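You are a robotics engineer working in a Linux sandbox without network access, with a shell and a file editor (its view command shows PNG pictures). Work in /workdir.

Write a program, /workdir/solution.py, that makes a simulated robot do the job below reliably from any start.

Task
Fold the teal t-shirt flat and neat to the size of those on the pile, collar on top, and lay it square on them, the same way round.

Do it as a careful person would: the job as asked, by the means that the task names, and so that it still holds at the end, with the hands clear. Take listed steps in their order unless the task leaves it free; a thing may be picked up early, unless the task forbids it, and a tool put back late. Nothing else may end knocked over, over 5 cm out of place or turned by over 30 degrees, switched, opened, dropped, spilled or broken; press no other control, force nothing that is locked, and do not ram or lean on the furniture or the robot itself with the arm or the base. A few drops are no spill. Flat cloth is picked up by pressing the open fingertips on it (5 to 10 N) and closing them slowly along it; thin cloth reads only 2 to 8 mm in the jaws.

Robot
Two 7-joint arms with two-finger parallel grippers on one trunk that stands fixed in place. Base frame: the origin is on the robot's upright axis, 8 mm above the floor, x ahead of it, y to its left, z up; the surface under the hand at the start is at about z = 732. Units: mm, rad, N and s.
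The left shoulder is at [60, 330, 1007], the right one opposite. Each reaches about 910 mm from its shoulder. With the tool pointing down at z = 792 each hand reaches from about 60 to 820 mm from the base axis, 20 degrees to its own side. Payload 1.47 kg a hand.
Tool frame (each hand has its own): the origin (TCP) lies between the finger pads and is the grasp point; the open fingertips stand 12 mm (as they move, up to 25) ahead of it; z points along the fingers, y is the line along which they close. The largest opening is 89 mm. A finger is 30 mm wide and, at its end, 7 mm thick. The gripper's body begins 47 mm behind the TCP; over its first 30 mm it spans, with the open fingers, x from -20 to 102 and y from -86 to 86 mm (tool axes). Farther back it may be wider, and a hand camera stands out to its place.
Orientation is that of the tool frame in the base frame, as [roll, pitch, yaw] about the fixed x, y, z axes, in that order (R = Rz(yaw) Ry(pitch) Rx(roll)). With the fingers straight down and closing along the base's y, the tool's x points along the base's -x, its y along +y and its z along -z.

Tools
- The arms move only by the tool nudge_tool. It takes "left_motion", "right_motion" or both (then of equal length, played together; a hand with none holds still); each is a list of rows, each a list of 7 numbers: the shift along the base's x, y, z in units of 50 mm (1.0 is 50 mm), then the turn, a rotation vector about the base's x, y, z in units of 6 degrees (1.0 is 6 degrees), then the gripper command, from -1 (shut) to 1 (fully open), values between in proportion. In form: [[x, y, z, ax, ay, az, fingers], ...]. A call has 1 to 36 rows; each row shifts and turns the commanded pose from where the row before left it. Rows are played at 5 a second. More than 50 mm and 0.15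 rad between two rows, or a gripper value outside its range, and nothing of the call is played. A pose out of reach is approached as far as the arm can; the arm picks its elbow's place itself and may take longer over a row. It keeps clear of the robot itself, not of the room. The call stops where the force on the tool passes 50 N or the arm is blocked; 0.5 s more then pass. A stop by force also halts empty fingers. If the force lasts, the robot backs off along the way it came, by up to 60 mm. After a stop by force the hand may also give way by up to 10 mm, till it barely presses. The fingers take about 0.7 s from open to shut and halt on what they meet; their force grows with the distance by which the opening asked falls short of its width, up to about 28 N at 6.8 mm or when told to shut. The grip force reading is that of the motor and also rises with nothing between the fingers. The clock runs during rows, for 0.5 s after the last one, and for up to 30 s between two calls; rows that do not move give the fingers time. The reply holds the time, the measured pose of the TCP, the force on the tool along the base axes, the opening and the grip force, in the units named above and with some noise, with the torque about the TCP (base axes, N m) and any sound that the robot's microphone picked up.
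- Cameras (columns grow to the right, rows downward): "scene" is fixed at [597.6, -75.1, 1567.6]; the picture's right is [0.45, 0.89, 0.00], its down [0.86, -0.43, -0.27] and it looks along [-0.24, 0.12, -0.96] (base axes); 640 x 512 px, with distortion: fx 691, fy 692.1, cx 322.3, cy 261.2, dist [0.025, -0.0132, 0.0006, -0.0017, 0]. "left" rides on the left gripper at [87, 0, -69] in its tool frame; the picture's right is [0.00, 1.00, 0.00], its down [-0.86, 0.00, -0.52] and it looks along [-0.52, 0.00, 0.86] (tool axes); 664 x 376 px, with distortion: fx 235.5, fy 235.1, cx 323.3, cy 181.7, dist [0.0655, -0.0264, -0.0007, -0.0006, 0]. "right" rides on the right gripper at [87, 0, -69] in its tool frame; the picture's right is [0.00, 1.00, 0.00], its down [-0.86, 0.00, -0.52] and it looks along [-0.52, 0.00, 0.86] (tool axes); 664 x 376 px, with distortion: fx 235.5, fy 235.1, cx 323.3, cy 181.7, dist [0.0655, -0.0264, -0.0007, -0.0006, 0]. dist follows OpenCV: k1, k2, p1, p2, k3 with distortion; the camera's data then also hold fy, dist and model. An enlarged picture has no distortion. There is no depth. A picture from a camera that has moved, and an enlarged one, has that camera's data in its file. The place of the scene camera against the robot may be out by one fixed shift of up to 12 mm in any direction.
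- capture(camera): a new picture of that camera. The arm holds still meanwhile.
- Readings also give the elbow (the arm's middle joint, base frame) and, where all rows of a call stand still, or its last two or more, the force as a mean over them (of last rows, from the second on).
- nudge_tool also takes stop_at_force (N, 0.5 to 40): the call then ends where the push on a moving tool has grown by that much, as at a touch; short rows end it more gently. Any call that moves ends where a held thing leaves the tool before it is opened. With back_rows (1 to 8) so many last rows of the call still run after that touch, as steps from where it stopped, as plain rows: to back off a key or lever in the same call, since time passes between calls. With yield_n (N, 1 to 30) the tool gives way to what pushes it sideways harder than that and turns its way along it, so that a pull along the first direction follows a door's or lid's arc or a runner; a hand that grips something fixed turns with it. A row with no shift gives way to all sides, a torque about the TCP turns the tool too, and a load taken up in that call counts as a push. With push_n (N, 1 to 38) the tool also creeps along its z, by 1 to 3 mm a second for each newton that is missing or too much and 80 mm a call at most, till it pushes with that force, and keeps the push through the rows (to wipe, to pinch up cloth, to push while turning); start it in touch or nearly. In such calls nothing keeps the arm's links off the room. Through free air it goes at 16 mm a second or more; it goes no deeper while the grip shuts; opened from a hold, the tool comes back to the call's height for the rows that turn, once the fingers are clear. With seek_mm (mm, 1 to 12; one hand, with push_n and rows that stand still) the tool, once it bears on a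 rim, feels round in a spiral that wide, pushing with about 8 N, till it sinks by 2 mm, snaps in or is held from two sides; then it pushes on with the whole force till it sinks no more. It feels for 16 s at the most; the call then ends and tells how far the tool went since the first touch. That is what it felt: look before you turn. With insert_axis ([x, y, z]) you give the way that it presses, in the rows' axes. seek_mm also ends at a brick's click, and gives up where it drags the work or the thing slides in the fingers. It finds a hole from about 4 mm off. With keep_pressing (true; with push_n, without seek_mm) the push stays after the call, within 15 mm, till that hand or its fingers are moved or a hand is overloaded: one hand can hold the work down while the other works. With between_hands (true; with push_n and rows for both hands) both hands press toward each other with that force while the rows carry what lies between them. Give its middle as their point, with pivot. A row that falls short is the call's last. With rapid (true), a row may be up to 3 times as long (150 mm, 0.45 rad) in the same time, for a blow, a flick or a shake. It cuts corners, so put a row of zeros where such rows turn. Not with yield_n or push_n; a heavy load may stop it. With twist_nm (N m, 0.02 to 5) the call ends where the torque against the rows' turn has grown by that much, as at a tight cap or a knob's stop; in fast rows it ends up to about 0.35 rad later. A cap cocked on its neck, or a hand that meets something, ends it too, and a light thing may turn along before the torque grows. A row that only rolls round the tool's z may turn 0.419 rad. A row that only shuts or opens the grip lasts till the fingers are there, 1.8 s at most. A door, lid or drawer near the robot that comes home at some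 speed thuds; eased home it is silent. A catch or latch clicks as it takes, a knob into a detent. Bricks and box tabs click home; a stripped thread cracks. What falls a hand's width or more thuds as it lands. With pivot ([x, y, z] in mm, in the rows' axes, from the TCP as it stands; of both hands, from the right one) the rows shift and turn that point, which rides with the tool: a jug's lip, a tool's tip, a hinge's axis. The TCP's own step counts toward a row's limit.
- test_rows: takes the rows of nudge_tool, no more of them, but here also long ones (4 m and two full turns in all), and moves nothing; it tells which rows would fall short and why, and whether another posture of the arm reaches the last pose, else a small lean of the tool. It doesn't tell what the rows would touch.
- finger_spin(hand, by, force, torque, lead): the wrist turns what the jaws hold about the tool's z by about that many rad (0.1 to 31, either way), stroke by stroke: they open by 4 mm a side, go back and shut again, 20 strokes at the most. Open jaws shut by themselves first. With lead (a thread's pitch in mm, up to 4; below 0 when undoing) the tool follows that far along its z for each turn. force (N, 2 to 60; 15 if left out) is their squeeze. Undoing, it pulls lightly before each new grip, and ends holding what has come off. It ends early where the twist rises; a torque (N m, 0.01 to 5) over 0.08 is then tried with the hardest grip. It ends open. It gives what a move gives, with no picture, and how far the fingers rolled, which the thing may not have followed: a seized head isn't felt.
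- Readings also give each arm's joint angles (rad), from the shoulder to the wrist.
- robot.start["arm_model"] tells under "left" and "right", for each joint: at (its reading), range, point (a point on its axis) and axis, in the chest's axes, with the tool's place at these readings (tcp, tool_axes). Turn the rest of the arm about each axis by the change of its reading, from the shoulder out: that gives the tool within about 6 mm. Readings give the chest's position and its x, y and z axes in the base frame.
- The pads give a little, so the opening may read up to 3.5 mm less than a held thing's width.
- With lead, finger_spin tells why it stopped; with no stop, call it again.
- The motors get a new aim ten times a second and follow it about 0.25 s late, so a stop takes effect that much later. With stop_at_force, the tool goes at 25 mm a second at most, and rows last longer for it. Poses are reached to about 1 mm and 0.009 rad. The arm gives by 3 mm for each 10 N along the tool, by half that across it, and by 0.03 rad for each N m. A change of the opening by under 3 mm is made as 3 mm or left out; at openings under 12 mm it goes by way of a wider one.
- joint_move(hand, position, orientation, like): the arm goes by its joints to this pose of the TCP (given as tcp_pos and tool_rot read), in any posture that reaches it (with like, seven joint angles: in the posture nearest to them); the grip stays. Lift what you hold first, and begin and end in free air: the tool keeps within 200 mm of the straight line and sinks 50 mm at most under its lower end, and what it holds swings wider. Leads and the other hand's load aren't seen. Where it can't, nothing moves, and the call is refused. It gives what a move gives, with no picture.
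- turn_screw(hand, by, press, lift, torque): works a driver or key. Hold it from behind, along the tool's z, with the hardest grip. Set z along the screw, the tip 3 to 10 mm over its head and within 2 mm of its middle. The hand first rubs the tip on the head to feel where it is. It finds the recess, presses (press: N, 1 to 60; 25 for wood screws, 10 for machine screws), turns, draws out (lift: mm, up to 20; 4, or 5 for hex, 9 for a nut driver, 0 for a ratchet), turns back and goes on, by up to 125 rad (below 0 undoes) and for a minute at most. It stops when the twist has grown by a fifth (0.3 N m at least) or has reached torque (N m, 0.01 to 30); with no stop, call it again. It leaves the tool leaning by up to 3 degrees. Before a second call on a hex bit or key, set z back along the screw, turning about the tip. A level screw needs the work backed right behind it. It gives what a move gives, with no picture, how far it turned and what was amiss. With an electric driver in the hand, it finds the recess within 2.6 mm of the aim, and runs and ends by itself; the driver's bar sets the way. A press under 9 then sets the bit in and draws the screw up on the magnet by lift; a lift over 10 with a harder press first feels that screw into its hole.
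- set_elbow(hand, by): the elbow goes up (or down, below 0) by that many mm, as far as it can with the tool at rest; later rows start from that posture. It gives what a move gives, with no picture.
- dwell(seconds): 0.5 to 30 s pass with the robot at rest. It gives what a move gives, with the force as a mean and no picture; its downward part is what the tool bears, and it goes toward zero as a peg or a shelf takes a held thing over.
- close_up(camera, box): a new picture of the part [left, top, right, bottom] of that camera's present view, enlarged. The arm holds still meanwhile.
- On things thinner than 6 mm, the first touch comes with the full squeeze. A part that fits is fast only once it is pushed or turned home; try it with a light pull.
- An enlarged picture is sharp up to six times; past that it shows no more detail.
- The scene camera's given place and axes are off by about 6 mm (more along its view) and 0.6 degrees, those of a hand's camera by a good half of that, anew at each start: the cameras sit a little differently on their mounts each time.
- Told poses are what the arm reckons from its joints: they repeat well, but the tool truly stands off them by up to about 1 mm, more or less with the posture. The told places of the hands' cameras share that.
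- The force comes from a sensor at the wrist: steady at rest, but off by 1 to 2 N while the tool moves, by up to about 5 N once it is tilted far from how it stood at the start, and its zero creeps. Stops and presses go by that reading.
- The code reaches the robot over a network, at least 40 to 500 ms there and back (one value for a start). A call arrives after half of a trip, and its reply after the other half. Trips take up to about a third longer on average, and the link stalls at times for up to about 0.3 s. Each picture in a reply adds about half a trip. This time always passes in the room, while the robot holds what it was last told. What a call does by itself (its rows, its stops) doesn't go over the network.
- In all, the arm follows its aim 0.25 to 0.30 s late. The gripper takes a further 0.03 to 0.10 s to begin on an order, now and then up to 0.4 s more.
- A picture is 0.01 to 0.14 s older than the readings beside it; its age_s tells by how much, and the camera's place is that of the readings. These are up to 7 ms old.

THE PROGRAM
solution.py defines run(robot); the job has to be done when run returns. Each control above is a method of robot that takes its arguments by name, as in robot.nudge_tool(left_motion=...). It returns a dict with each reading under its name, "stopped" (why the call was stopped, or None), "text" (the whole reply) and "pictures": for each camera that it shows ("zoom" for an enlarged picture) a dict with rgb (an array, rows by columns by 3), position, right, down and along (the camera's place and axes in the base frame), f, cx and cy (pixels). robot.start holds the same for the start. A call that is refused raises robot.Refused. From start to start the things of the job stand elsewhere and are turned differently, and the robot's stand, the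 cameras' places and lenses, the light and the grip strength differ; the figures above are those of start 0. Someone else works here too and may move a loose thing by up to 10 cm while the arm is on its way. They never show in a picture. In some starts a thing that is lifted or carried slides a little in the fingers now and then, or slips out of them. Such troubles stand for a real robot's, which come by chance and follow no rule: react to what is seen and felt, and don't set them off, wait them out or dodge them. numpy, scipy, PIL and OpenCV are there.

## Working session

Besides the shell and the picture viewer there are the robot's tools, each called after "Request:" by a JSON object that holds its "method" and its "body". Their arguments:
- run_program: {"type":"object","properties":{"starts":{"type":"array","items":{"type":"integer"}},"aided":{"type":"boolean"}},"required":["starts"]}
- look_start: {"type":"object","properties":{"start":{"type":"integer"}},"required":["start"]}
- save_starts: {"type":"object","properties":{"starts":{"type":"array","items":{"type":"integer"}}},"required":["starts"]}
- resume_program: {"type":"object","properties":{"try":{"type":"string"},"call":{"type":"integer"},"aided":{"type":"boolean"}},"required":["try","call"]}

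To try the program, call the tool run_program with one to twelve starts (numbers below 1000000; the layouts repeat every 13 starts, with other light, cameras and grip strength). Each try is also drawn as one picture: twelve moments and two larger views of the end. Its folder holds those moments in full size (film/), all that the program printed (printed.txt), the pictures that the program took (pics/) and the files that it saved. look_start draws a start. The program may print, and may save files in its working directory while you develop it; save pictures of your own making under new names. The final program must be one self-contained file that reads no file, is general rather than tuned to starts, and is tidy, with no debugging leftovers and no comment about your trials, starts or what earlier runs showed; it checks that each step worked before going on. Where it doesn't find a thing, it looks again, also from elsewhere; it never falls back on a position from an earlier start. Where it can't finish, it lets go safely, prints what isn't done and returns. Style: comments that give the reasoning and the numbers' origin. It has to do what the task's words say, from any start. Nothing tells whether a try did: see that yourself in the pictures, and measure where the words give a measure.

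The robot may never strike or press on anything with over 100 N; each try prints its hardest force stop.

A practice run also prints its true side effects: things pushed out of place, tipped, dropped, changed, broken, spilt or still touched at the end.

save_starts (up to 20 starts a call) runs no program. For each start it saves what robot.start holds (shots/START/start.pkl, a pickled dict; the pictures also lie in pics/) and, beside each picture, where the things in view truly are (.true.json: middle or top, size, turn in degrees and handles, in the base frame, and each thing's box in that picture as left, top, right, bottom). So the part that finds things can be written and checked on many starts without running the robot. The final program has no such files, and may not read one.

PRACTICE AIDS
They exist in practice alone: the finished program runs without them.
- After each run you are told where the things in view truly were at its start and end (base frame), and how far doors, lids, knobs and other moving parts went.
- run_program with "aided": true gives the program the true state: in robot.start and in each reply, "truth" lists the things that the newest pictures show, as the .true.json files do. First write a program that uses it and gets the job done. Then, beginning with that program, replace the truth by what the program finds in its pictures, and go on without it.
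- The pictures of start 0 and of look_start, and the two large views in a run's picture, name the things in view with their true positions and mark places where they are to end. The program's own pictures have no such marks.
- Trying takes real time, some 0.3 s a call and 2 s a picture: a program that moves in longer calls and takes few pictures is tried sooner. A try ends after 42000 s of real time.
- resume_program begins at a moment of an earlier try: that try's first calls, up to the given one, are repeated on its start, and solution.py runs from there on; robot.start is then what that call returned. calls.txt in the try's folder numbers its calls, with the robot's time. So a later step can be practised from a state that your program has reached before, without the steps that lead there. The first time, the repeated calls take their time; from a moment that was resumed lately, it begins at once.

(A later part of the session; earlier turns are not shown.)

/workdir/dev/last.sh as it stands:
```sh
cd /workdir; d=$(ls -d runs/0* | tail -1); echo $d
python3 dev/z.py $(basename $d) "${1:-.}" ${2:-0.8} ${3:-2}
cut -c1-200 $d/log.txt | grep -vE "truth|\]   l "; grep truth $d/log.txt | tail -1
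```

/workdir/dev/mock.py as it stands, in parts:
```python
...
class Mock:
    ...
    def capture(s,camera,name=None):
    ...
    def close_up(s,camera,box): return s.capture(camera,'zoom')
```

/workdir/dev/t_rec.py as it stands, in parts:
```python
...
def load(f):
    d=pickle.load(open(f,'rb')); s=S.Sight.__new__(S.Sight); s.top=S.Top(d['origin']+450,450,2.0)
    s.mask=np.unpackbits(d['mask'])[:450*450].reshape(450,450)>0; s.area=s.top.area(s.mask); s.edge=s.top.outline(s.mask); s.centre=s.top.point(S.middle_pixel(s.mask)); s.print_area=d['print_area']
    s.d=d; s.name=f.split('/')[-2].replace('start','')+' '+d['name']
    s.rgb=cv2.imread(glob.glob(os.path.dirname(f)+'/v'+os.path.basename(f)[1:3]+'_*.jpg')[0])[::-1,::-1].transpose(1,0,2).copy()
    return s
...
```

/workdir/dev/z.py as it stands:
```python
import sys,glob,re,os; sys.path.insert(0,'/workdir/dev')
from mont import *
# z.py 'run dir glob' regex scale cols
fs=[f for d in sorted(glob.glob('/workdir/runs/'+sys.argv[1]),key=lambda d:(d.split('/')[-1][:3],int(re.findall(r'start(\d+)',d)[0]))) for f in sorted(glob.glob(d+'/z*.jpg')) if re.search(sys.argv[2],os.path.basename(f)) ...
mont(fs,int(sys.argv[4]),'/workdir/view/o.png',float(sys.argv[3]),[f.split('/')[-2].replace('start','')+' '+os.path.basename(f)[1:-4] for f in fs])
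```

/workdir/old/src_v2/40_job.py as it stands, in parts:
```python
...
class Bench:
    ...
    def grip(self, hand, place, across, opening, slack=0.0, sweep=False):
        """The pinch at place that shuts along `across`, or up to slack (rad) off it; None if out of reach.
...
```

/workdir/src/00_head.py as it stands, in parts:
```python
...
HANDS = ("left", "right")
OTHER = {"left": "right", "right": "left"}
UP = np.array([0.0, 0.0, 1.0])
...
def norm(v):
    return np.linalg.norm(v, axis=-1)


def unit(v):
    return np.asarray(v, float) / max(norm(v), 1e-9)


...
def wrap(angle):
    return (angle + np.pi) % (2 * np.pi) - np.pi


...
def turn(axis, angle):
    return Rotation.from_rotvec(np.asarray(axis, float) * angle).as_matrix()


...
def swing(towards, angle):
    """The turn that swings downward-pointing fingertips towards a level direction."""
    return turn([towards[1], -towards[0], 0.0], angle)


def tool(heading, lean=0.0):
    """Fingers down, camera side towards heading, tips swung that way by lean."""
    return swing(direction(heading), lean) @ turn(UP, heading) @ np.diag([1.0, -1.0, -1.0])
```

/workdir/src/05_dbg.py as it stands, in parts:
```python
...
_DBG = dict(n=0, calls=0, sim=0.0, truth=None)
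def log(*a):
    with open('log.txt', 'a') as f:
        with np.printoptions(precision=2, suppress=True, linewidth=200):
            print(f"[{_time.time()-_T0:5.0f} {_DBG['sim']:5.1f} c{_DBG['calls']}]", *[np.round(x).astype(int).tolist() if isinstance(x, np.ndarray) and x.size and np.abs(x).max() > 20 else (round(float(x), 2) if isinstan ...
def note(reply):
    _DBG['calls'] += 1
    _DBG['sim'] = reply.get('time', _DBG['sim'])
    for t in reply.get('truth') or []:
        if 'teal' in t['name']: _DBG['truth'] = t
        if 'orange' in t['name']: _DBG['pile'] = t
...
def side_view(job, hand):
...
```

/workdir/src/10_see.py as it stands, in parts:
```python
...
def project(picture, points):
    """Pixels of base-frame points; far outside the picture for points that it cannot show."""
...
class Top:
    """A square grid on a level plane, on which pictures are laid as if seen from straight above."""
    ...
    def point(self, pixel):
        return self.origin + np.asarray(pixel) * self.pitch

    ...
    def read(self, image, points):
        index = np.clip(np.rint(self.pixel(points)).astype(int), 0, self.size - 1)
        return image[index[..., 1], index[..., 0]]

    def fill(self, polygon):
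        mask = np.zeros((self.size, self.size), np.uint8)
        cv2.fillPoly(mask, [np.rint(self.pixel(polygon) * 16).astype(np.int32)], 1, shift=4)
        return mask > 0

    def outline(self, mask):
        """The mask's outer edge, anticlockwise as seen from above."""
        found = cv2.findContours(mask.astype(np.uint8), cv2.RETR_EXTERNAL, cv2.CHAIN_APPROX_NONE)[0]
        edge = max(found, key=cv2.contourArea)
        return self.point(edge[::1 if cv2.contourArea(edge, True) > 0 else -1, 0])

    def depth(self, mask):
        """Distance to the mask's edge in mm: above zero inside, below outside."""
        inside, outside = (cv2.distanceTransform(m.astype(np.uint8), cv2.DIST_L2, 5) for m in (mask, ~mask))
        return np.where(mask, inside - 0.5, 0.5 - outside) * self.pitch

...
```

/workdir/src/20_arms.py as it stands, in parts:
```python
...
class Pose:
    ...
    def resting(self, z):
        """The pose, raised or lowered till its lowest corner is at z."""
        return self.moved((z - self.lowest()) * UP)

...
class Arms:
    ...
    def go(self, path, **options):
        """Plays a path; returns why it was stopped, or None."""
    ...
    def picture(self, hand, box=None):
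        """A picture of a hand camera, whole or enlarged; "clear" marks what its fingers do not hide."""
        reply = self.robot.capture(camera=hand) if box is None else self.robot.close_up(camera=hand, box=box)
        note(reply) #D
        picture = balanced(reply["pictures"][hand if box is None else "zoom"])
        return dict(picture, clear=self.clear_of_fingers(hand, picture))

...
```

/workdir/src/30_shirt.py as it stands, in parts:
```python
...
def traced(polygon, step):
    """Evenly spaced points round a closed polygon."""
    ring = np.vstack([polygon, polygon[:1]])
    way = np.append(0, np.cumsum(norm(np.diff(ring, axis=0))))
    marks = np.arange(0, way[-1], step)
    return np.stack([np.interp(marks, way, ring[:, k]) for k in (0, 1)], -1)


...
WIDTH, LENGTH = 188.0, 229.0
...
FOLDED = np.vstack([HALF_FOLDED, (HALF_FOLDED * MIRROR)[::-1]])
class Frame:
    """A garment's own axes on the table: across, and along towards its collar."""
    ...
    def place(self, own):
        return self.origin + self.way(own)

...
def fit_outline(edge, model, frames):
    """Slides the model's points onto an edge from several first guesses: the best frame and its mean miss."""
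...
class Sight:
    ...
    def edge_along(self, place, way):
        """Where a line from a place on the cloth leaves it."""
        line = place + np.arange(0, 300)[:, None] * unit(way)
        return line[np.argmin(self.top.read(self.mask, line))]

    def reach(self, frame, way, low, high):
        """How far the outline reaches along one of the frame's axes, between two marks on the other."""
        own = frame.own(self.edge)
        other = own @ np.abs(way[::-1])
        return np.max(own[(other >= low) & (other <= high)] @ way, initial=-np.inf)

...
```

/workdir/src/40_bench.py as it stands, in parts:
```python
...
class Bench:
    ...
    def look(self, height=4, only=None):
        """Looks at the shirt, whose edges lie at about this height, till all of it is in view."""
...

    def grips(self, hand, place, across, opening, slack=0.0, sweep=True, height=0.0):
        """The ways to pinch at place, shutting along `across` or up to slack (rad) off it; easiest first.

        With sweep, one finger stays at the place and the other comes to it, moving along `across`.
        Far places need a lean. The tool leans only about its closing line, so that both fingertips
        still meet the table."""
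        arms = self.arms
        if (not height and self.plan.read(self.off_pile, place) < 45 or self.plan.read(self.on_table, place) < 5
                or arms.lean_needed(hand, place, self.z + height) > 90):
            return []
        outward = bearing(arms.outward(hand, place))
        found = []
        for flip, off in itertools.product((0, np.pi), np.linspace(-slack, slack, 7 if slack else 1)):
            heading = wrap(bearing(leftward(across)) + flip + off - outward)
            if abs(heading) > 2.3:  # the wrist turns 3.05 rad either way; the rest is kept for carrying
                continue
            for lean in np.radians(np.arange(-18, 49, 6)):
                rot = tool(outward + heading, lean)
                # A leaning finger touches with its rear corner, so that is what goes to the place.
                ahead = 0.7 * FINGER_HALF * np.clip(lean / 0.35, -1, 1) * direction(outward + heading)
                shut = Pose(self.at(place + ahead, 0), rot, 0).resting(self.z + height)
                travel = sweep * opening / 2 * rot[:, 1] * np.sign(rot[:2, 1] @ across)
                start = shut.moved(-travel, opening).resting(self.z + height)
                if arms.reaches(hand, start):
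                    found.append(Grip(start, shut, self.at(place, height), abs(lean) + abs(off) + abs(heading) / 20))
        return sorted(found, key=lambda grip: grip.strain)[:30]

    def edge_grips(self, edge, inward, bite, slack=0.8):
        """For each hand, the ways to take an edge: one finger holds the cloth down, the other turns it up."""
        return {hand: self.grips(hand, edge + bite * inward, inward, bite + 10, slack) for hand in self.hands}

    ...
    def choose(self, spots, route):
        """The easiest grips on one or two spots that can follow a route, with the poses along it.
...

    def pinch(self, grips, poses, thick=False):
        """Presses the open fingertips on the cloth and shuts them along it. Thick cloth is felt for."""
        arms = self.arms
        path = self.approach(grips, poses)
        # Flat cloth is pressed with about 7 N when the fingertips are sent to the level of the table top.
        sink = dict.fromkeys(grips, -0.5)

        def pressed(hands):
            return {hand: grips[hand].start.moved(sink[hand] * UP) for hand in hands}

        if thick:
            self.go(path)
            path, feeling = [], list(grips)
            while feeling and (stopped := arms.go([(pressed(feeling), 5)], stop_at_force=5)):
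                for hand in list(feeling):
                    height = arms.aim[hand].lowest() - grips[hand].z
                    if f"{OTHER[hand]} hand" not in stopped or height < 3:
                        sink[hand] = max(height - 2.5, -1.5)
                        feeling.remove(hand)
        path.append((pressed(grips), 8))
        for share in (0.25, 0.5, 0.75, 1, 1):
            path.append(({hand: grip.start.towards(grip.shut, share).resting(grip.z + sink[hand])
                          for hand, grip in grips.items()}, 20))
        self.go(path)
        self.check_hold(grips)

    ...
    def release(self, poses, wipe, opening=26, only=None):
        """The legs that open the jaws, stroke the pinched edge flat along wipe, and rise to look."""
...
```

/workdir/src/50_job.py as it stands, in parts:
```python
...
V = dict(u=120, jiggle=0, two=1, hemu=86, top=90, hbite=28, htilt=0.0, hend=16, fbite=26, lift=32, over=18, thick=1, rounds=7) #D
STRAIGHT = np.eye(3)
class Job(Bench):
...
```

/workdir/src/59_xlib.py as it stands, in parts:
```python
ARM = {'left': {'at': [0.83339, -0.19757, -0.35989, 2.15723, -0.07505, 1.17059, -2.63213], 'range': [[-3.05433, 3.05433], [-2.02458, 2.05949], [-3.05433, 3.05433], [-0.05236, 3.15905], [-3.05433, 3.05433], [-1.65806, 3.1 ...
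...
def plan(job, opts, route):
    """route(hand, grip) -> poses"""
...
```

View /workdir/view/o.png

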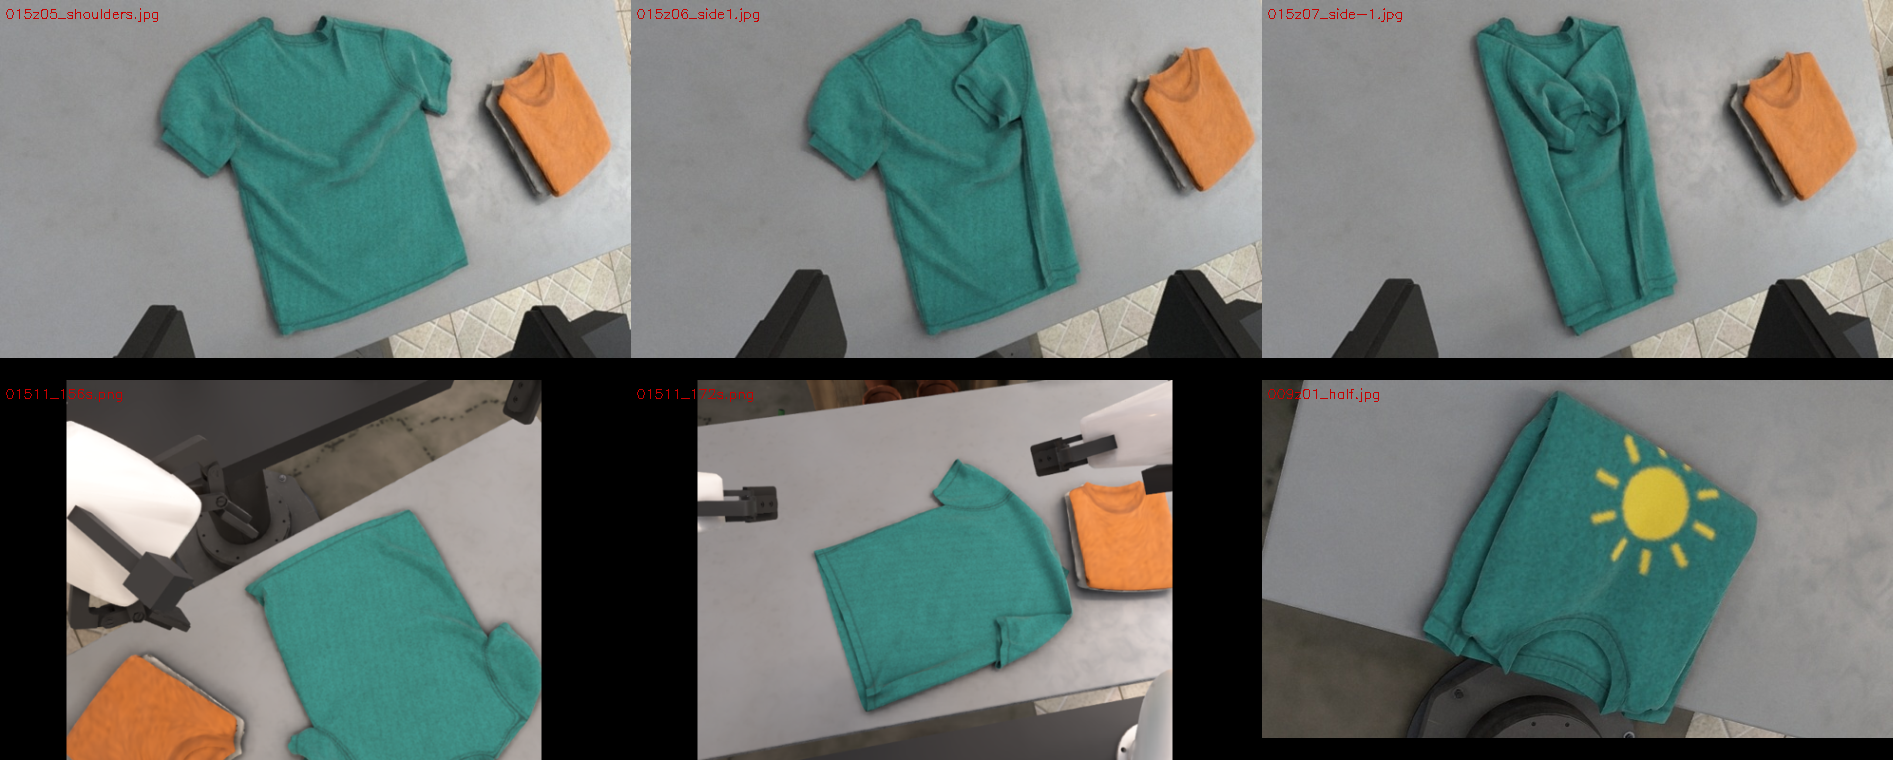

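```bash
cd /workdir; grep -E "c(7[2-6]|9[2-7])\]" runs/015_start9/log.txt | cut -c1-150; grep -E "c(9[89]|11[89]|12[0-4])\]" runs/015_start6/log.txt | cut -c1-150; grep "truth" runs/015_start9/log.txt | tail -7 | cut -c1-420; cat src/59_xlib.py src/60_x.py dev/bx.sh dev/t_x.py
```

```text
[ 1970 133.1 c72]   r 18 [720, -69, 744] w 4.0 F [ 1.4 -0.2  5.4] q [0.2 1.  0.1 1.1 0.2 0.9 1.7]
[ 1970 133.1 c72]   l 18 [736, 79, 742] w 2.3 F [1.3 0.7 5.3] q [ 0.3  1.   0.   1.1  0.2  0.9 -1.1]
[ 2074 137.4 c73]   r 14 [428, -72, 829] w 3.6 F [-0.1 -0.2  0.1] q [0.3 0.  0.3 2.4 0.5 0.6 1.7]
[ 2074 137.4 c73]   l 14 [419, 77, 826] w 2.3 F [0.  0.1 0. ] q [ 0.5 -0.   0.1  2.5  0.3  0.5 -1. ]
[ 2156 142.4 c76]   r 19 [368, -165, 1136] w 88.8 F [-0.3  0.2  0.8] q [ 0.6 -1.  -0.2  2.5  0.1  1.   0.1]
[ 2156 142.4 c76]   l 19 [367, 175, 1134] w 88.8 F [-0.7  0.4  0.6] q [ 0.2 -1.   0.   2.5  0.4  1.1 -0.2]
[ 2196 156.1 c92]   r 6 [542, 0, 758] w 29.7 F [ 0.  -0.1  0.1] q [ 0.6  0.6 -0.1  1.7  0.   0.8 -1. ]
[ 2196 156.1 c92]   l 6 [421, 352, 1134] w 88.8 F [0.1 0.3 0.1] q [-0.1 -0.6  0.   2.1  0.   1.3 -0. ]
[ 2229 158.1 c93]   r 5 [543, 1, 741] w 30.0 F [-0.4 -0.5  2.5] q [ 0.6  0.6 -0.   1.7  0.   0.8 -1. ]
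[ 2229 158.1 c93]    ! stopped in row 5 (right hand): the force on the tool changed by as much as was asked
[ 2266 160.0 c94]   r 6 [529, 0, 741] w 2.6 F [ 1.5 -0.5  4.5] q [ 0.7  0.6 -0.1  1.8  0.   0.7 -1. ]
[ 2596 172.1 c96]   r 53 [450, -414, 781] w 2.3 F [2.3 0.8 3.1] q [ 0.7  0.1 -0.9  2.5  0.1  0.6  0.9]
[ 2655 175.7 c97]   r 10 [497, -378, 1133] w 88.8 F [ 0.3 -0.2  0.4] q [ 0.8 -0.6 -0.6  2.1 -0.5  1.2  0.4]
[ 2655 175.7 c97]   l 10 [420, 330, 1134] w 88.8 F [0.  0.4 0.1] q [-0.1 -0.6  0.   2.1  0.   1.3 -0. ]
[ 2681 186.2 c98]   r 16 [685, 93, 746] w 3.2 F [1.6 0.5 4. ] q [ 0.8  1.1 -0.4  1.1  0.9  0.9 -1.3]
[ 2681 186.2 c98]   l 16 [722, 228, 741] w 3.2 F [ 1.8 -1.   5.3] q [ 0.3  0.9 -0.2  1.2  0.2  1.   1.4]
[ 2741 190.3 c99]   r 13 [382, 154, 796] w 1.6 F [ 0.2  0.4 -1. ] q [ 1.4  0.4 -0.5  2.1  0.9  0.4 -1.2]
[ 2741 190.3 c99]   l 13 [405, 293, 791] w 1.9 F [ 0.1 -0.4 -0.4] q [ 0.4 -0.1 -0.3  2.7 -0.1  0.6  1.5]
[ 2792 206.8 c118]   r 6 [500, 206, 759] w 41.6 F [ 0.1 -0.3 -0.1] q [ 1.   1.  -0.2  1.   0.2  1.1 -0.6]
[ 2792 206.8 c118]   l 6 [421, 572, 1137] w 88.8 F [ 0.  -0.4 -0.4] q [ 0.6 -0.6 -0.8  1.9 -0.6  1.4  0.4]
[ 2815 208.5 c119]   r 5 [500, 207, 746] w 41.6 F [ 0.  -0.3  2.8] q [ 1.   1.  -0.2  1.   0.2  1.1 -0.6] SHORT [ 1.77 -1.6  10.98] 0.0
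[ 2815 208.5 c119]    ! stopped in row 5 (right hand): the force on the tool changed by as much as was asked
[ 2841 210.3 c120]   r 6 [479, 211, 747] w 4.1 F [ 1.6 -0.6  4.8] q [ 1.   1.  -0.2  1.1  0.2  1.  -0.6]
[ 3023 223.1 c122]   r 53 [393, -186, 785] w 4.1 F [ 7.8 -0.8 16.1] q [ 2.3  0.2 -1.8  2.6  0.4  0.6  1.9]
[ 3050 226.5 c123]   r 14 [432, -222, 1133] w 88.8 F [-0.3 -0.5 -0.8] q [ 2.6  0.8 -2.6  2.2  0.5  1.3 -0.4]
[ 3050 226.5 c123]   l 14 [421, 328, 1138] w 88.8 F [ 0.1 -0.2 -0.5] q [ 0.8 -0.7 -0.5  2.1 -0.4  1.4  0.4]
[ 3051 228.2 c124]   jm left [ 0.  -0.6  0.   2.1 -0.   1.3  0. ]
[ 1310  77.5 c43] truth hem {'centre': [538.0, 2.0, 740.0], 'corners': [[351.0, 88.0, 745.0], [427.0, -219.0, 742.0], [760.0, -146.0, 738.0], [761.0, 150.0, 743.0]], 'top_z': 762.0, 'own_corners': [[751.0, -143.0, 740.0], [753.0, 151.0, 748.0], [443.0, 199.0, 738.0], [420.0, -204.0, 739.0]], 'lies_open': 0.88, 'neck': [359.0, 8.0, 738.0]}
[ 1594  95.5 c52] truth shoulders {'centre': [572.0, 11.0, 740.0], 'corners': [[356.0, -148.0, 744.0], [678.0, -222.0, 742.0], [715.0, 185.0, 742.0], [356.0, 162.0, 743.0]], 'top_z': 764.0, 'own_corners': [[360.0, -143.0, 737.0], [356.0, 162.0, 743.0], [645.0, 223.0, 736.0], [682.0, -206.0, 747.0]], 'lies_open': 0.93, 'neck': [744.0, 20.0, 737.0]}
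[ 1749 107.6 c59] truth side1 {'centre': [570.0, 32.0, 742.0], 'corners': [[356.0, 161.0, 744.0], [342.0, -77.0, 739.0], [741.0, -91.0, 747.0], [706.0, 194.0, 741.0]], 'top_z': 766.0, 'own_corners': [[359.0, -33.0, 745.0], [356.0, 161.0, 744.0], [645.0, 223.0, 736.0], [680.0, 23.0, 753.0]], 'lies_open': 0.73, 'neck': [743.0, 17.0, 737.0]}
[ 1911 127.7 c69] truth side-1 {'centre': [569.0, 5.0, 743.0], 'corners': [[339.0, 82.0, 739.0], [342.0, -78.0, 741.0], [742.0, -93.0, 744.0], [753.0, 103.0, 740.0]], 'top_z': 771.0, 'own_corners': [[360.0, -35.0, 744.0], [361.0, 27.0, 751.0], [639.0, 4.0, 750.0], [670.0, 11.0, 748.0]], 'lies_open': 0.54, 'neck': [743.0, 17.0, 737.0]}
[ 2159 142.4 c78] truth half {'centre': [449.0, 6.0, 748.0], 'corners': [[348.0, 99.0, 750.0], [360.0, -101.0, 744.0], [536.0, -101.0, 745.0], [539.0, 108.0, 749.0]], 'top_z': 773.0, 'own_corners': [[362.0, -30.0, 745.0], [360.0, 32.0, 750.0], [465.0, 3.0, 740.0], [411.0, 11.0, 750.0]], 'lies_open': 0.29, 'neck': [368.0, 14.0, 750.0]}
[ 2170 152.5 c89] truth packet {'centre': [449.0, 6.0, 748.0], 'corners': [[348.0, 99.0, 750.0], [360.0, -101.0, 744.0], [536.0, -101.0, 745.0], [539.0, 108.0, 749.0]], 'top_z': 773.0, 'own_corners': [[362.0, -30.0, 745.0], [360.0, 32.0, 750.0], [465.0, 3.0, 740.0], [411.0, 11.0, 750.0]], 'lies_open': 0.29, 'neck': [368.0, 14.0, 750.0]}
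[ 2656 175.7 c98] truth placed {'centre': [541.0, -380.0, 776.0], 'corners': [[457.0, -328.0, 784.0], [496.0, -503.0, 792.0], [670.0, -410.0, 748.0], [573.0, -247.0, 780.0]], 'top_z': 811.0, 'own_corners': [[609.0, -311.0, 762.0], [635.0, -368.0, 768.0], [527.0, -380.0, 767.0], [581.0, -363.0, 771.0]], 'lies_open': 0.26, 'neck': [619.0, -360.0, 762.0]}
ARM = {'left': {'at': [0.83339, -0.19757, -0.35989, 2.15723, -0.07505, 1.17059, -2.63213], 'range': [[-3.05433, 3.05433], [-2.02458, 2.05949], [-3.05433, 3.05433], [-0.05236, 3.15905], [-3.05433, 3.05433], [-1.65806, 3.10669], [-3.05433, 3.05433]], 'point': [[60.0, 330.0, 0.0], [60.0, 330.0, 0.0], [21.3, 372.6, 287.3], [67.4, 349.3, 296.9], [371.9, 185.9, 234.7], [371.9, 185.9, 234.7], [438.3, 148.9, 137.7]], 'axis': [[0.0, 0.0, -1.0], [0.7403, 0.6723, 0.0], [0.1319, -0.1453, -0.9806], [0.4607, 0.8849, -0.0691], [-0.8041, 0.4491, 0.3896], [0.4876, 0.8731, 0.0], [0.0, 0.0, 1.0]], 'slides': [False, False, False, False, False, False, False], 'tcp': [438.3, 148.9, -12.1], 'tool_axes': [[-1.0, -0.0001, 0.0], [-0.0001, 1.0, 0.0], [0.0, 0.0, -1.0]]}, 'right': {'at': [1.15384, -0.33632, -0.65048, 2.11883, -0.20822, 1.29905, -2.55342], 'range': [[-3.05433, 3.05433], [-2.02458, 2.05949], [-3.05433, 3.05433], [-0.05236, 3.15905], [-3.05433, 3.05433], [-1.65806, 3.10669], [-3.05433, 3.05433]], 'point': [[60.0, -330.0, 0.0], [60.0, -330.0, 0.0], [20.8, -418.4, 276.6], [65.9, -395.2, 290.4], [366.3, -214.4, 271.7], [366.3, -214.4, 271.7], [429.6, -172.2, 174.8]], 'axis': [[0.0, 0.0, 1.0], [-0.9143, 0.405, 0.0], [-0.1337, -0.3018, 0.944], [-0.4961, 0.8449, 0.1999], [0.8019, 0.5342, -0.2677], [-0.5542, 0.8324, 0.0007], [0.0003, 0.001, -1.0]], 'slides': [False, False, False, False, False, False, False], 'tcp': [429.6, -172.0, 25.0], 'tool_axes':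 [[-1.0, 0.0006, -0.0003], [0.0006, 1.0, 0.001], [0.0003, 0.001, -1.0]]}}
def snap(job, hand, name, target=None, half=170):
    box = None
    if target is not None:
        p = job.arms.picture(hand)
        c = project(p, np.array([target]))[0]; r = half * p['f'] / norm(target - p['position'])
        box = [int(v) for v in (max(c[0]-1.5*r,0), max(c[1]-r,0), min(c[0]+1.5*r,663), min(c[1]+r,375))]
    p = job.arms.picture(hand, box)
    _DBG['n'] += 1
    cv2.imwrite(f"z{_DBG['n']:02d}_{name}.jpg", p['rgb'][..., ::-1])
    log('truth', name, {k: v for k, v in (_DBG['truth'] or {}).items() if k not in ('name', 'box')})

def resumed(robot, z, where):
    robot.start.setdefault('arm_model', ARM)
    job = Job(robot); job.z = z; job.where = np.array(where, float)
    job.plan = Top(job.where, 900, 5.0); job.on_table = job.off_pile = np.full((job.plan.size,)*2, 500.0)
    job.arms.floor = z + 105
    return job


def options(job, hand, place, across, opening, slack=0.0, sweep=False, height=0):
    arms = job.arms; found = []
    outward = bearing(arms.outward(hand, place))
    for flip in (0, np.pi):
        for off in np.linspace(-slack, slack, 7 if slack else 1):
            heading = wrap(bearing(leftward(across)) + flip + off - outward)
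            if abs(heading) > 2.3: continue
            for lean in np.radians(np.arange(-18, 49, 6)):
                rot = tool(outward + heading, lean)
                ahead = 0.7 * FINGER_HALF * np.clip(lean / 0.35, -1, 1) * direction(outward + heading)
                shut = Pose(job.at(place + ahead, 0), rot, 0).resting(job.z + height)
                travel = sweep * opening / 2 * rot[:, 1] * np.sign(rot[:2, 1] @ across)
                start = shut.moved(-travel, opening).resting(job.z + height)
                if arms.reaches(hand, start):
                    found.append(Grip(start, shut, job.at(place, height), abs(lean) + abs(off) + 0.05 * abs(heading)))
    return sorted(found, key=lambda g: g.strain)

def plan(job, opts, route):
    """route(hand, grip) -> poses"""
    arms = job.arms; good = {}
    for hand in opts:
        good[hand] = []
        for g in opts[hand][:40]:
            poses = [g.start] + route(hand, g)
            if all(arms.stretch(hand, p) < arms.span + 12 for p in poses): good[hand].append((g, poses))
    import itertools
    for combo in sorted(itertools.product(*good.values()), key=lambda c: sum(g.strain for g, _ in c)):
        if len(combo) == 1 or all(a.gap(b) > 8 for a, b in zip(combo[0][1], combo[1][1])):
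            log('plan', [(round(float(g.strain), 2), np.degrees(bearing(g.shut.rot[:, 0])).round(), np.degrees(np.arccos(-g.shut.rot[2, 2])).round()) for g, _ in combo])
            return {h: c[0] for h, c in zip(good, combo)}, [{h: c[1][k] for h, c in zip(good, combo)} for k in range(1, len(combo[0][1]))]
    raise Setback(f'no plan {[len(v) for v in opts.values()]} {[len(v) for v in good.values()]}')

def fold2(job, opts, line, way, top, end, tilt, wipe):
    def route(hand, g):
        r = (line - g.place) @ way
        return [job.held(hand, g, g.place + 2 * r * s * way, h * top + (1 - h) * end * (s > 0.5), swing(-way, tilt * min(1, 2 * s)))
                for s, h in ((0.03, 0.35), (0.12, 0.8), (0.3, 1), (0.7, 1), (0.92, 0.5), (1, 0))]
    grips, poses = plan(job, opts, route)
    job.pinch(grips)
    path = [(p, 35) for p in poses]
    job.arms.can(path); job.go(path)
    job.go(job.release(poses[-1], 24, np.append(wipe * way, 0)))

def side(job, hand, name, place, way, height=10):
    job.go([({hand: job.arms.viewpoint(hand, job.at(place + 230 * unit(way), 230 + height), job.at(place, height))}, BRISK)])
    snap(job, hand, name, job.at(place, height), 140)
    job.go([(job.viewpoints(place), BRISK)])

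def run(robot):
    job = resumed(robot, 731.3, (534, -350)); arms = job.arms; job.hands = ('right',)
    pile = Frame((534, -350), np.radians(7))
    arms.swing_to('right', job.viewpoints(job.where)['right'])
    for k, (own, h) in enumerate((((0, 0), 330), ((0, 260), 210), ((260, 40), 200), ((-240, 40), 230))):
        arms.go([({'right': arms.viewpoint('right', job.at(pile.place(own), h), job.at(pile.origin, 30))}, BRISK)])
        snap(job, 'right', f'pile{k}', job.at(pile.origin, 30), 135)
        arms.go([(job.viewpoints(job.where), BRISK)])
    log(_DBG['pile'])
cd /workdir; dev/build.sh 00_head.py 05_dbg.py 10_see.py 20_arms.py 30_shirt.py 40_job.py 50_job2.py 59_xlib.py 60_x.py
cd /tmp/m; rm -f log.txt; python3 /workdir/dev/t_x.py $@; grep -vE " ! $|truth|\]   [lr] " log.txt | cut -c1-170
import sys; sys.path.insert(0,'/workdir/dev'); from mock import *
a,b=map(float,sys.argv[1:3])
m=Mock(5); m.shirt=[np.array([(a,180),(b,180),(b,370),(a,370)])]; m.placed=[m.pile*0.9+0.1*m.pile.mean(0)]
S.run(m)
```

```bash
cd /workdir; mkdir -p old/src_v3; cp src/* old/src_v3/
cat > dev/resume.py <<'E'
"""resume.py TRY:NN[:key=value...] ... : writes src/70_resume.py, which restores the job's state at those records."""
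import sys,pickle,numpy as np,re
states=[]
for a in sys.argv[1:]:
    t,n,*kv=a.split(':'); s=pickle.load(open(f'/workdir/runs/{t}/s{int(n):02d}.pkl','rb'))
    tm=float([l for l in open(f'/workdir/runs/{t}/calls.txt') if l.split()[0]==str(s['call'])][0].split()[1])
    states.append(dict(time=tm,z=float(s['z']),table=np.round(s['table']).tolist(),pile=(np.round(s['pile'][0],1).tolist(),float(s['pile'][1])),pile_height=float(s['pile_height']),hands=s['hands'],where=np.round(s['where']).tolist(),
        shirt=s.get('shirt'),V={k:eval(v) for k,v in (x.split('=') for x in kv)}))
    print(t,s['name'],'call',s['call'],'time',tm)
arm=open('/workdir/old/src_v3/59_xlib.py').readline()
open('/workdir/src/70_resume.py','w').write(f'''

{arm}STATES = {states!r}
def resumed(robot):
    robot.start.setdefault('arm_model', ARM)
    s = min(STATES, key=lambda s: abs(s['time'] - robot.start['time'])); V.update(s['V']); log('variant', V)
    job = Job(robot); job.z = s['z']; job.arms.floor = job.z + 110; job.where = np.array(s['where']); job.hands = s['hands']
    job.plan = plan = Top(job.where, 900, 5.0); job.table_edge = np.array(s['table']); job.on_table = plan.depth(plan.fill(job.table_edge))
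    job.pile = Frame(*s['pile']); job.pile_height = s['pile_height']; job.off_pile = -plan.depth(plan.fill(job.pile.place(FOLDED))); job.placer = 'right'
    if s['shirt']: job.shirt = Frame(*s['shirt'])
    return job
''')
E
python3 - <<'E'
s=open('src/40_bench.py').read()
s=s.replace('''    def grips(self, hand, place, across, opening, slack=0.0, sweep=True, height=0.0):''','''    def grips(self, hand, place, across, opening, slack=0.0, sweep=True, height=0.0, rake=0.0):''')
s=s.replace('''                rot = tool(outward + heading, lean)
''','''                rot = tool(outward + heading, lean)
                rot = swing(rot[:2, 1] * np.sign(rot[:2, 1] @ across), rake) @ rot
''')
s=s.replace('''                travel = sweep * opening / 2 * rot[:, 1] * np.sign(rot[:2, 1] @ across)''','''                travel = sweep * opening / 2 * rot[:, 1] * np.sign(rot[:2, 1] @ across)''')
s=s.replace('''    def edge_grips(self, edge, inward, bite, slack=0.8):''','''    def edge_grips(self, edge, inward, bite, slack=0.8, **options):''')
s=s.replace("bite + 10, slack) for hand","bite + 10, slack, **options) for hand")
s=s.replace("    def pinch(self, grips, poses, thick=False):","    def pinch(self, grips, poses, thick=False, layers=0.0):")
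s=s.replace(".resting(grip.z + sink[hand])\n",".resting(grip.z + sink[hand] + layers * max(2 * share - 1, 0))\n")
open('src/40_bench.py','w').write(s)
E
cat > src/80_x.py <<'E'

def snap(job, name, target, half=200, camera='scene'):
    p = job.robot.capture(camera=camera); note(p); p = p['pictures'][camera]
    c = project(p, np.array([target]))[0]; r = half * p['f'] / norm(target - p['position']); h, w = p['rgb'].shape[:2]
    box = [int(v) for v in (max(c[0]-1.3*r,0), max(c[1]-r,0), min(c[0]+1.3*r,w-1), min(c[1]+r,h-1))]
    if box[2] - box[0] > 20 and box[3] - box[1] > 20: p = job.robot.close_up(camera=camera, box=box); note(p); p = p['pictures']['zoom']
    _DBG['n'] += 1
    cv2.imwrite(f"z{_DBG['n']:02d}_{name}.jpg", p['rgb'][..., ::-1])
    log('truth', name, {k: v for k, v in (_DBG['truth'] or {}).items() if k not in ('name', 'box')})

def run(robot):
    self = resumed(robot); arms = self.arms
    _DBG['name'] = 'packet'
    sight = self.look(10)
    packet, miss = fit_outline(sight.edge, traced(FOLDED, 5), [Frame(sight.centre, np.pi)])
    goal = Frame(self.pile.origin, self.pile.angle + np.pi)
    fold = -sight.reach(packet, (0, -1), -60, 60)
    length = np.ptp(packet.own(sight.edge)[:, 1])
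    end = min(sight.reach(packet, (0, 1), s * 78 - 4, s * 78 + 4) for s in (1, -1))
    hold = end - V['back']; drop = hold - fold
    edges = [sight.edge_along(packet.place((side * 50, hold)), side * packet.across) for side in (1, -1)]
    middle = packet.own(np.mean(edges, 0))[0]
    log('packet', miss, np.degrees(packet.angle), fold, end, length, [packet.own(e).round() for e in edges])
    spots = [self.edge_grips(edge, -side * packet.across, V['cbite'], 0.4, rake=V['rake']) for side, edge in zip((1, -1), edges)]
    twist = wrap(goal.angle - packet.angle); H = self.pile_height

    def route(_, grip):
        u = packet.own(grip.place)[0] - middle; u += 3 * np.sign(u)
        steps = [(packet.place((u + middle, fold + drop * np.cos(a) + 25 * np.sin(a))), 10 + drop * np.sin(a), STRAIGHT) for a in (0.15, 0.6, 1.1)]
        for share in (0, 0.33, 0.66, 1):
            frame = Frame(packet.place((middle, fold + 20)) * (1 - share) + goal.place((0, -LENGTH / 2 - 15)) * share, packet.angle + twist * share)
            steps.append((frame.place((u, 0)), drop + H + 35, turn(UP, twist * share)))
        steps += [(goal.place((u, -length / 2 + drop * np.cos(a) - 20 * np.sin(a))), H + 14 + (drop - 25) * np.sin(a), turn(UP, twist)) for a in (1.57, 1.1, 0.7, 0.35, 0.12, 0)]
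        return steps

    grips, poses = self.choose(spots, route)
    self.pinch(grips, poses, layers=V['layers'])
    self.go([(step, 35) for step in poses[:2]])
    snap(self, 'lift', arms.aim['left'].point - 60 * UP, 150, 'left')
    self.go([(step, 40) for step in poses[2:8]] + [(poses[7], 40)] * 2)
    self.go([(step, 30) for step in poses[8:]])
    snap(self, 'down', arms.aim['left'].point, 150, 'left')
    self.where = self.pile.origin
    legs = [self.release({hand: poses[-1][hand]}, 34 * unit(poses[-1][hand].point[:2] - poses[-1][OTHER[hand]].point[:2]), 30) for hand in HANDS]
    self.go([({**a[0], **b[0]}, a[1]) for a, b in zip(*legs)])
    _DBG['name'] = 'placed'
    sight = self.look(self.pile_height + 10, 'right')
    own = self.pile.own(sight.edge)
    log('placed', own.min(0), own.max(0))
    side_view(self, 'right')
E
cat > dev/bx.sh <<'E'
cd /workdir; python3 dev/resume.py "$@"; dev/build.sh 00_head.py 05_dbg.py 10_see.py 20_arms.py 30_shirt.py 40_bench.py 50_job.py 70_resume.py 80_x.py
E
bash dev/bx.sh 015_start9:8:back=28:cbite=26:rake=0.22:layers=5
cat > dev/t_x.py <<'E'
import sys,re; sys.path.insert(0,'/workdir/dev'); from mock import *
t,n=sys.argv[1].split(':'); s=pickle.load(open(f'/workdir/runs/{t}/s{int(n):02d}.pkl','rb'))
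k=int(re.findall(r'start(\d+)',t)[0]); m=Mock(k if k<20 else k%13)
top=S.Top(s['origin']+450,450,2.0); mask=np.unpackbits(s['mask'])[:450*450].reshape(450,450)>0
m.shirt=[top.outline(mask)]; m.placed=[m.pile*0.9+0.1*m.pile.mean(0)] if len(sys.argv)>2 else []
m.start['time']=[float(l.split()[1]) for l in open(f'/workdir/runs/{t}/calls.txt') if l.split()[0]==str(s['call'])][0]
S.run(m)
E
cd /tmp/m; rm -f log.txt; python3 /workdir/dev/t_x.py 015_start9:8 p; grep -vE " ! $|truth" log.txt | cut -c1-170
```

```text
015_start9 half call 79 time 143.1
1350 solution.py
[    0   0.0 c0] variant {'u': 120, 'jiggle': 0, 'two': 1, 'hemu': 86, 'top': 90, 'hbite': 28, 'htilt': 0.0, 'hend': 16, 'fbite': 26, 'lift': 32, 'over': 18, 'thick': 1, 
[    0   2.6 c1]   l 13 [378, 174, 1135] w 89.0 F [0. 0. 0.] q [ 1.3 -0.5 -0.7  2.  -0.3  1.5 -2.5]
[    0   2.6 c1]   r 13 [378, -165, 1135] w 89.0 F [0. 0. 0.] q [ 1.8 -0.4 -1.3  2.  -0.5  1.3 -2.5]
[    0   2.6 c3] look packet 38676.0 0.0 True
[    0   2.6 c4] packet 9.82 182.54 -113.67 76.45 198.65 [array([97., 48.]), array([-102.,   48.])]
[    1   2.6 c5] grips [('left', 0.44, 2, 0), ('right', 0.19, 2, 0)]
[    1   5.4 c6]   l 14 [379, 74, 741] w 3 F [0. 0. 0.] q [ 1.3 -0.5 -0.7  2.  -0.3  1.5 -2.5]
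[    1   5.4 c6]   r 14 [386, -73, 741] w 3 F [0. 0. 0.] q [ 1.8 -0.4 -1.3  2.  -0.5  1.3 -2.5]
[    1   6.0 c7]   l 3 [394, 78, 838] w 3 F [0. 0. 0.] q [ 1.3 -0.5 -0.7  2.  -0.3  1.5 -2.5]
[    1   6.0 c7]   r 3 [400, -75, 838] w 3 F [0. 0. 0.] q [ 1.8 -0.4 -1.3  2.  -0.5  1.3 -2.5]
[    1  10.2 c10]   l 21 [625, -267, 926] w 3 F [0. 0. 0.] q [ 1.3 -0.5 -0.7  2.  -0.3  1.5 -2.5]
[    1  10.2 c10]   r 21 [678, -412, 926] w 3 F [0. 0. 0.] q [ 1.8 -0.4 -1.3  2.  -0.5  1.3 -2.5]
[    1  12.4 c11]   l 11 [454, -330, 789] w 3 F [0. 0. 0.] q [ 1.3 -0.5 -0.7  2.  -0.3  1.5 -2.5]
[    1  12.4 c11]   r 11 [506, -474, 789] w 3 F [0. 0. 0.] q [ 1.8 -0.4 -1.3  2.  -0.5  1.3 -2.5]
[    1  14.6 c14]   l 11 [481, -195, 1129] w 89.0 F [0. 0. 0.] q [ 1.3 -0.5 -0.7  2.  -0.3  1.5 -2.5]
[    1  14.6 c14]   r 11 [472, -517, 1147] w 89.0 F [0. 0. 0.] q [ 1.8 -0.4 -1.3  2.  -0.5  1.3 -2.5]
[    1  16.0 c15]   l 7 [420, 330, 1135] w 89.0 F [0. 0. 0.] q [ 1.3 -0.5 -0.7  2.  -0.3  1.5 -2.5]
[    1  16.0 c15]   r 7 [498, -376, 1134] w 89.0 F [0. 0. 0.] q [ 1.8 -0.4 -1.3  2.  -0.5  1.3 -2.5]
[    1  16.0 c16] look placed 33904.0 0.0 True
[    1  16.0 c17] placed [-87, -98] [85, 109]
[    1  16.8 c18]   r 4 [617, -471, 964] w 89.0 F [0. 0. 0.] q [ 1.8 -0.4 -1.3  2.  -0.5  1.3 -2.5]
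[    1  17.6 c21]   l 4 [420, 330, 1135] w 89.0 F [0. 0. 0.] q [ 1.3 -0.5 -0.7  2.  -0.3  1.5 -2.5]
[    1  17.6 c21]   r 4 [498, -376, 1134] w 89.0 F [0. 0. 0.] q [ 1.8 -0.4 -1.3  2.  -0.5  1.3 -2.5]
```

Request:
{"method": "resume_program", "body": {"try": "015_start9", "call": 79, "aided": true}}

```text
start 9: the program ran to its end; ended at 172 s after 20 calls; force stops 0; side effects: none; picture: runs/016_start9/film.png
truly, at the start (base frame, mm): teal t-shirt middle [586.0, 18.0, 761.0], its own corners (two of the hem, then the upper outer ends) [[605.0, 16.0, 736.0], [557.0, 63.0, 736.0], [527.0, 92.0, 740.0], [669.0, -36.0, 736.0]], the middle of its top edge [556.0, 129.0, 736.0], 24% lying open; folded orange t-shirt middle [541.0, -379.0, 766.0], turned -70.0 degrees; folded white t-shirt middle [549.0, -371.0, 745.0], turned -73.0 degrees
truly, at the end (base frame, mm): teal t-shirt middle [552.0, -354.0, 788.0], its own corners (two of the hem, then the upper outer ends) [[638.0, -258.0, 737.0], [467.0, -361.0, 778.0], [563.0, -356.0, 793.0], [565.0, -444.0, 777.0]], the middle of its top edge [459.0, -389.0, 778.0], 35% lying open; folded orange t-shirt middle [541.0, -379.0, 766.0], turned -70.0 degrees; folded white t-shirt middle [549.0, -371.0, 745.0], turned -73.0 degrees
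```

```bash
cd /workdir; bash dev/last.sh . 0.9 3
```

```text
runs/016_start9
[ 1199   0.0 c0] variant {'u': 120, 'jiggle': 0, 'two': 1, 'hemu': 86, 'top': 90, 'hbite': 28, 'htilt': 0.0, 'hend': 16, 'fbite': 26, 'lift': 32, 'over': 18, 'thick': 1, 'rounds': 7, 'back': 28, 'cbit
[ 1201 143.1 c2] look packet 40536.0 3244.0 True
[ 1202 143.1 c3] packet 10.08 181.65 -112.97 83.16 200.76 [array([93., 55.]), array([-112.,   55.])]
[ 1203 143.1 c4] grips [('left', 0.44, 1, 0), ('right', 0.18, 1, 0)]
[ 1267 148.7 c5]   r 14 [382, -76, 742] w 3.6 F [-0.7 -0.7  2.7] q [ 0.7  0.2 -0.1  2.6  0.6  0.3  0.1]
[ 1307 150.4 c6]   r 4 [397, -79, 841] w 3.6 F [0.  0.1 0. ] q [ 0.7 -0.1 -0.1  2.5  0.3  0.6  0.3]
[ 1435 155.9 c9]   r 21 [679, -414, 933] w 3.6 F [-0.1  0.1  0. ] q [-0.   0.7 -0.3  1.1  0.4  1.5 -0.7]
[ 1510 158.9 c10]   r 11 [503, -478, 790] w 3.6 F [-0.2  0.   0.5] q [ 0.   0.4 -0.4  2.1  0.4  0.9 -1. ]
[ 1573 163.1 c13]   r 11 [472, -517, 1148] w 88.8 F [0.1 0.  0.2] q [-0.1 -0.4 -0.4  1.9  0.2  1.2  0.1]
[ 1575 166.0 c14]   r 7 [499, -377, 1134] w 88.8 F [ 0.1 -0.1  0.2] q [ 0.  -0.5 -0.1  2.1 -0.1  1.1  0.1]
[ 1576 166.0 c15] look placed 49204.0 2692.0 True
[ 1576 166.0 c16] placed [-134, -119] [112, 129]
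[ 1578 168.9 c17]   r 4 [617, -471, 966] w 88.8 F [-0.1 -0.2  0.1] q [-0.2  0.7 -0.3  1.   0.5  1.8 -0.1]
[ 1582 171.9 c20]   r 4 [499, -376, 1134] w 88.8 F [0.  0.  0.5] q [ 0.1 -0.5 -0.2  2.1 -0.1  1.1  0.1]
[ 1576 166.0 c15] truth placed {'centre': [552.0, -354.0, 788.0], 'corners': [[407.0, -323.0, 784.0], [486.0, -495.0, 787.0], [679.0, -414.0, 769.0], [645.0, -257.0, 746.0]], 'top_z': 818.0, 'own_corners': [[638.0, -258.0, 737.0], [467.0, -361.0, 778.0], [563.0, -356.0, 793.0], [565.0, -444.0, 777.0]], 'lies_open': 0.35, 'neck': [459.0, -389.0, 778.0]}
```

View /workdir/view/o.png

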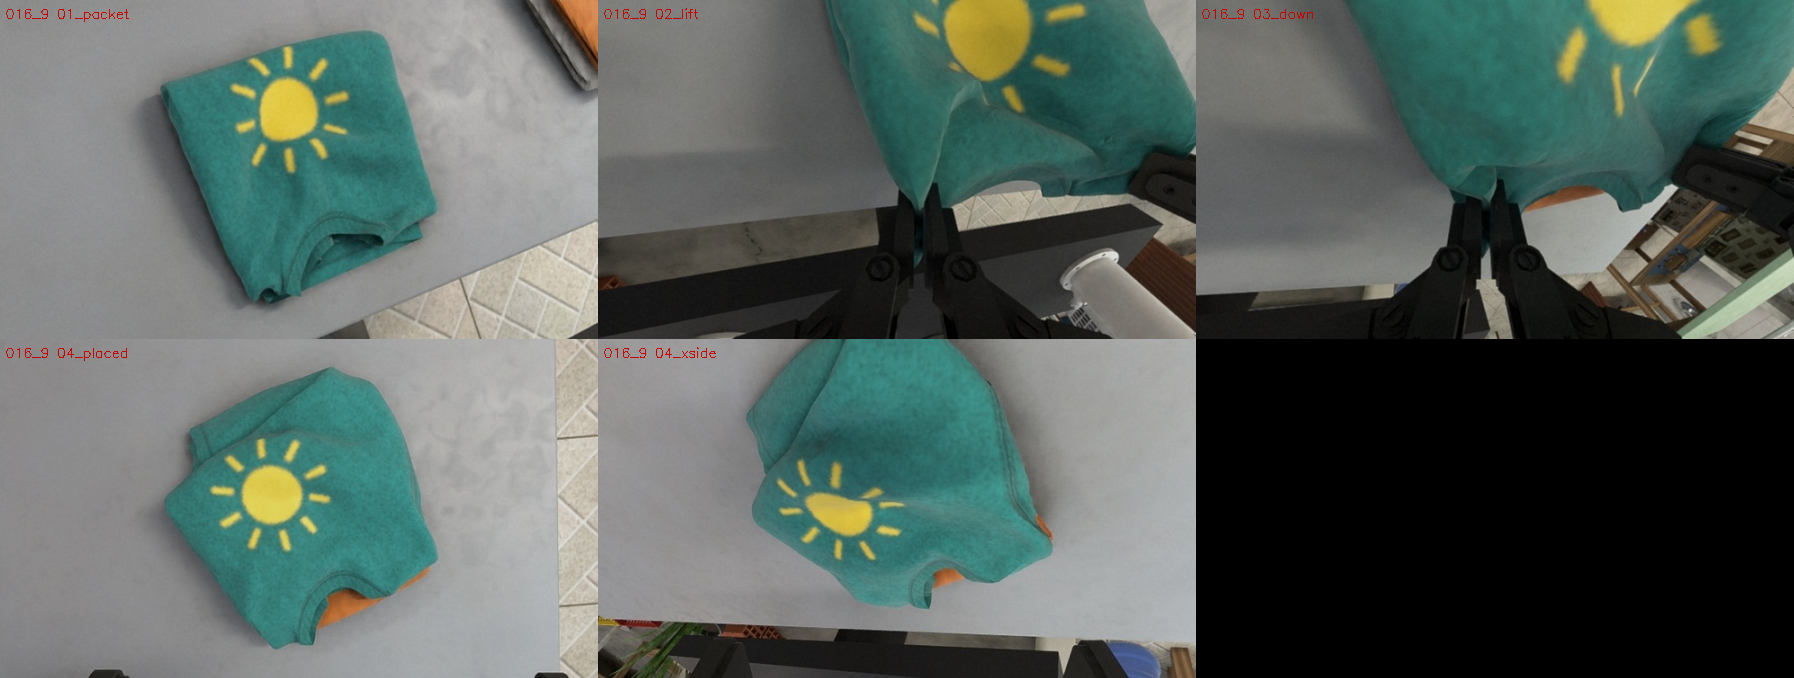

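```bash
cd /workdir; sed -i "s/V\['cbite'\], 0.4/V['cbite'][side < 0], 0.4/" src/80_x.py; bash dev/bx.sh "015_start9:8:back=26:cbite=(42,45):rake=0.25:layers=3"; cd /tmp/m; rm -f log.txt; python3 /workdir/dev/t_x.py 015_start9:8 p; grep -vE " ! $|truth" log.txt | cut -c1-120 | sed -n 4,9p; sed -i 's/"truth|\\]   l "/"truth"/' /workdir/dev/last.sh; cat /workdir/dev/last.sh
```

```text
015_start9 half call 79 time 143.1
1350 solution.py
[    0   2.6 c3] look packet 38676.0 0.0 True
[    0   2.6 c4] packet 9.82 182.54 -113.67 76.45 198.65 [array([97., 50.]), array([-102.,   50.])]
[    1   2.6 c5] grips [('left', 0.48, 2, 0), ('right', 0.15, 2, 0)]
[    1   5.4 c6]   l 14 [378, 58, 739] w 3 F [0. 0. 0.] q [ 1.3 -0.5 -0.7  2.  -0.3  1.5 -2.5]
[    1   5.4 c6]   r 14 [383, -54, 739] w 3 F [0. 0. 0.] q [ 1.8 -0.4 -1.3  2.  -0.5  1.3 -2.5]
[    1   6.2 c7]   l 4 [393, 62, 839] w 3 F [0. 0. 0.] q [ 1.3 -0.5 -0.7  2.  -0.3  1.5 -2.5]
cd /workdir; d=$(ls -d runs/0* | tail -1); echo $d
python3 dev/z.py $(basename $d) "${1:-.}" ${2:-0.8} ${3:-2}
cut -c1-200 $d/log.txt | grep -vE "truth"; grep truth $d/log.txt | tail -1
```

Request:
{"method": "resume_program", "body": {"try": "015_start9", "call": 79, "aided": true}}

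```text
start 9: the program ran to its end; ended at 172 s after 20 calls; force stops 0; side effects: none; picture: runs/017_start9/film.png
truly, at the start (base frame, mm): teal t-shirt middle [586.0, 18.0, 761.0], its own corners (two of the hem, then the upper outer ends) [[605.0, 16.0, 736.0], [557.0, 63.0, 736.0], [527.0, 92.0, 740.0], [669.0, -36.0, 736.0]], the middle of its top edge [556.0, 129.0, 736.0], 24% lying open; folded orange t-shirt middle [541.0, -379.0, 766.0], turned -70.0 degrees; folded white t-shirt middle [549.0, -371.0, 745.0], turned -73.0 degrees
truly, at the end (base frame, mm): teal t-shirt middle [532.0, -372.0, 793.0], its own corners (two of the hem, then the upper outer ends) [[474.0, -443.0, 785.0], [461.0, -380.0, 789.0], [558.0, -367.0, 789.0], [502.0, -383.0, 788.0]], the middle of its top edge [461.0, -390.0, 783.0], 27% lying open; folded orange t-shirt middle [541.0, -379.0, 766.0], turned -70.0 degrees; folded white t-shirt middle [549.0, -371.0, 745.0], turned -73.0 degrees
```

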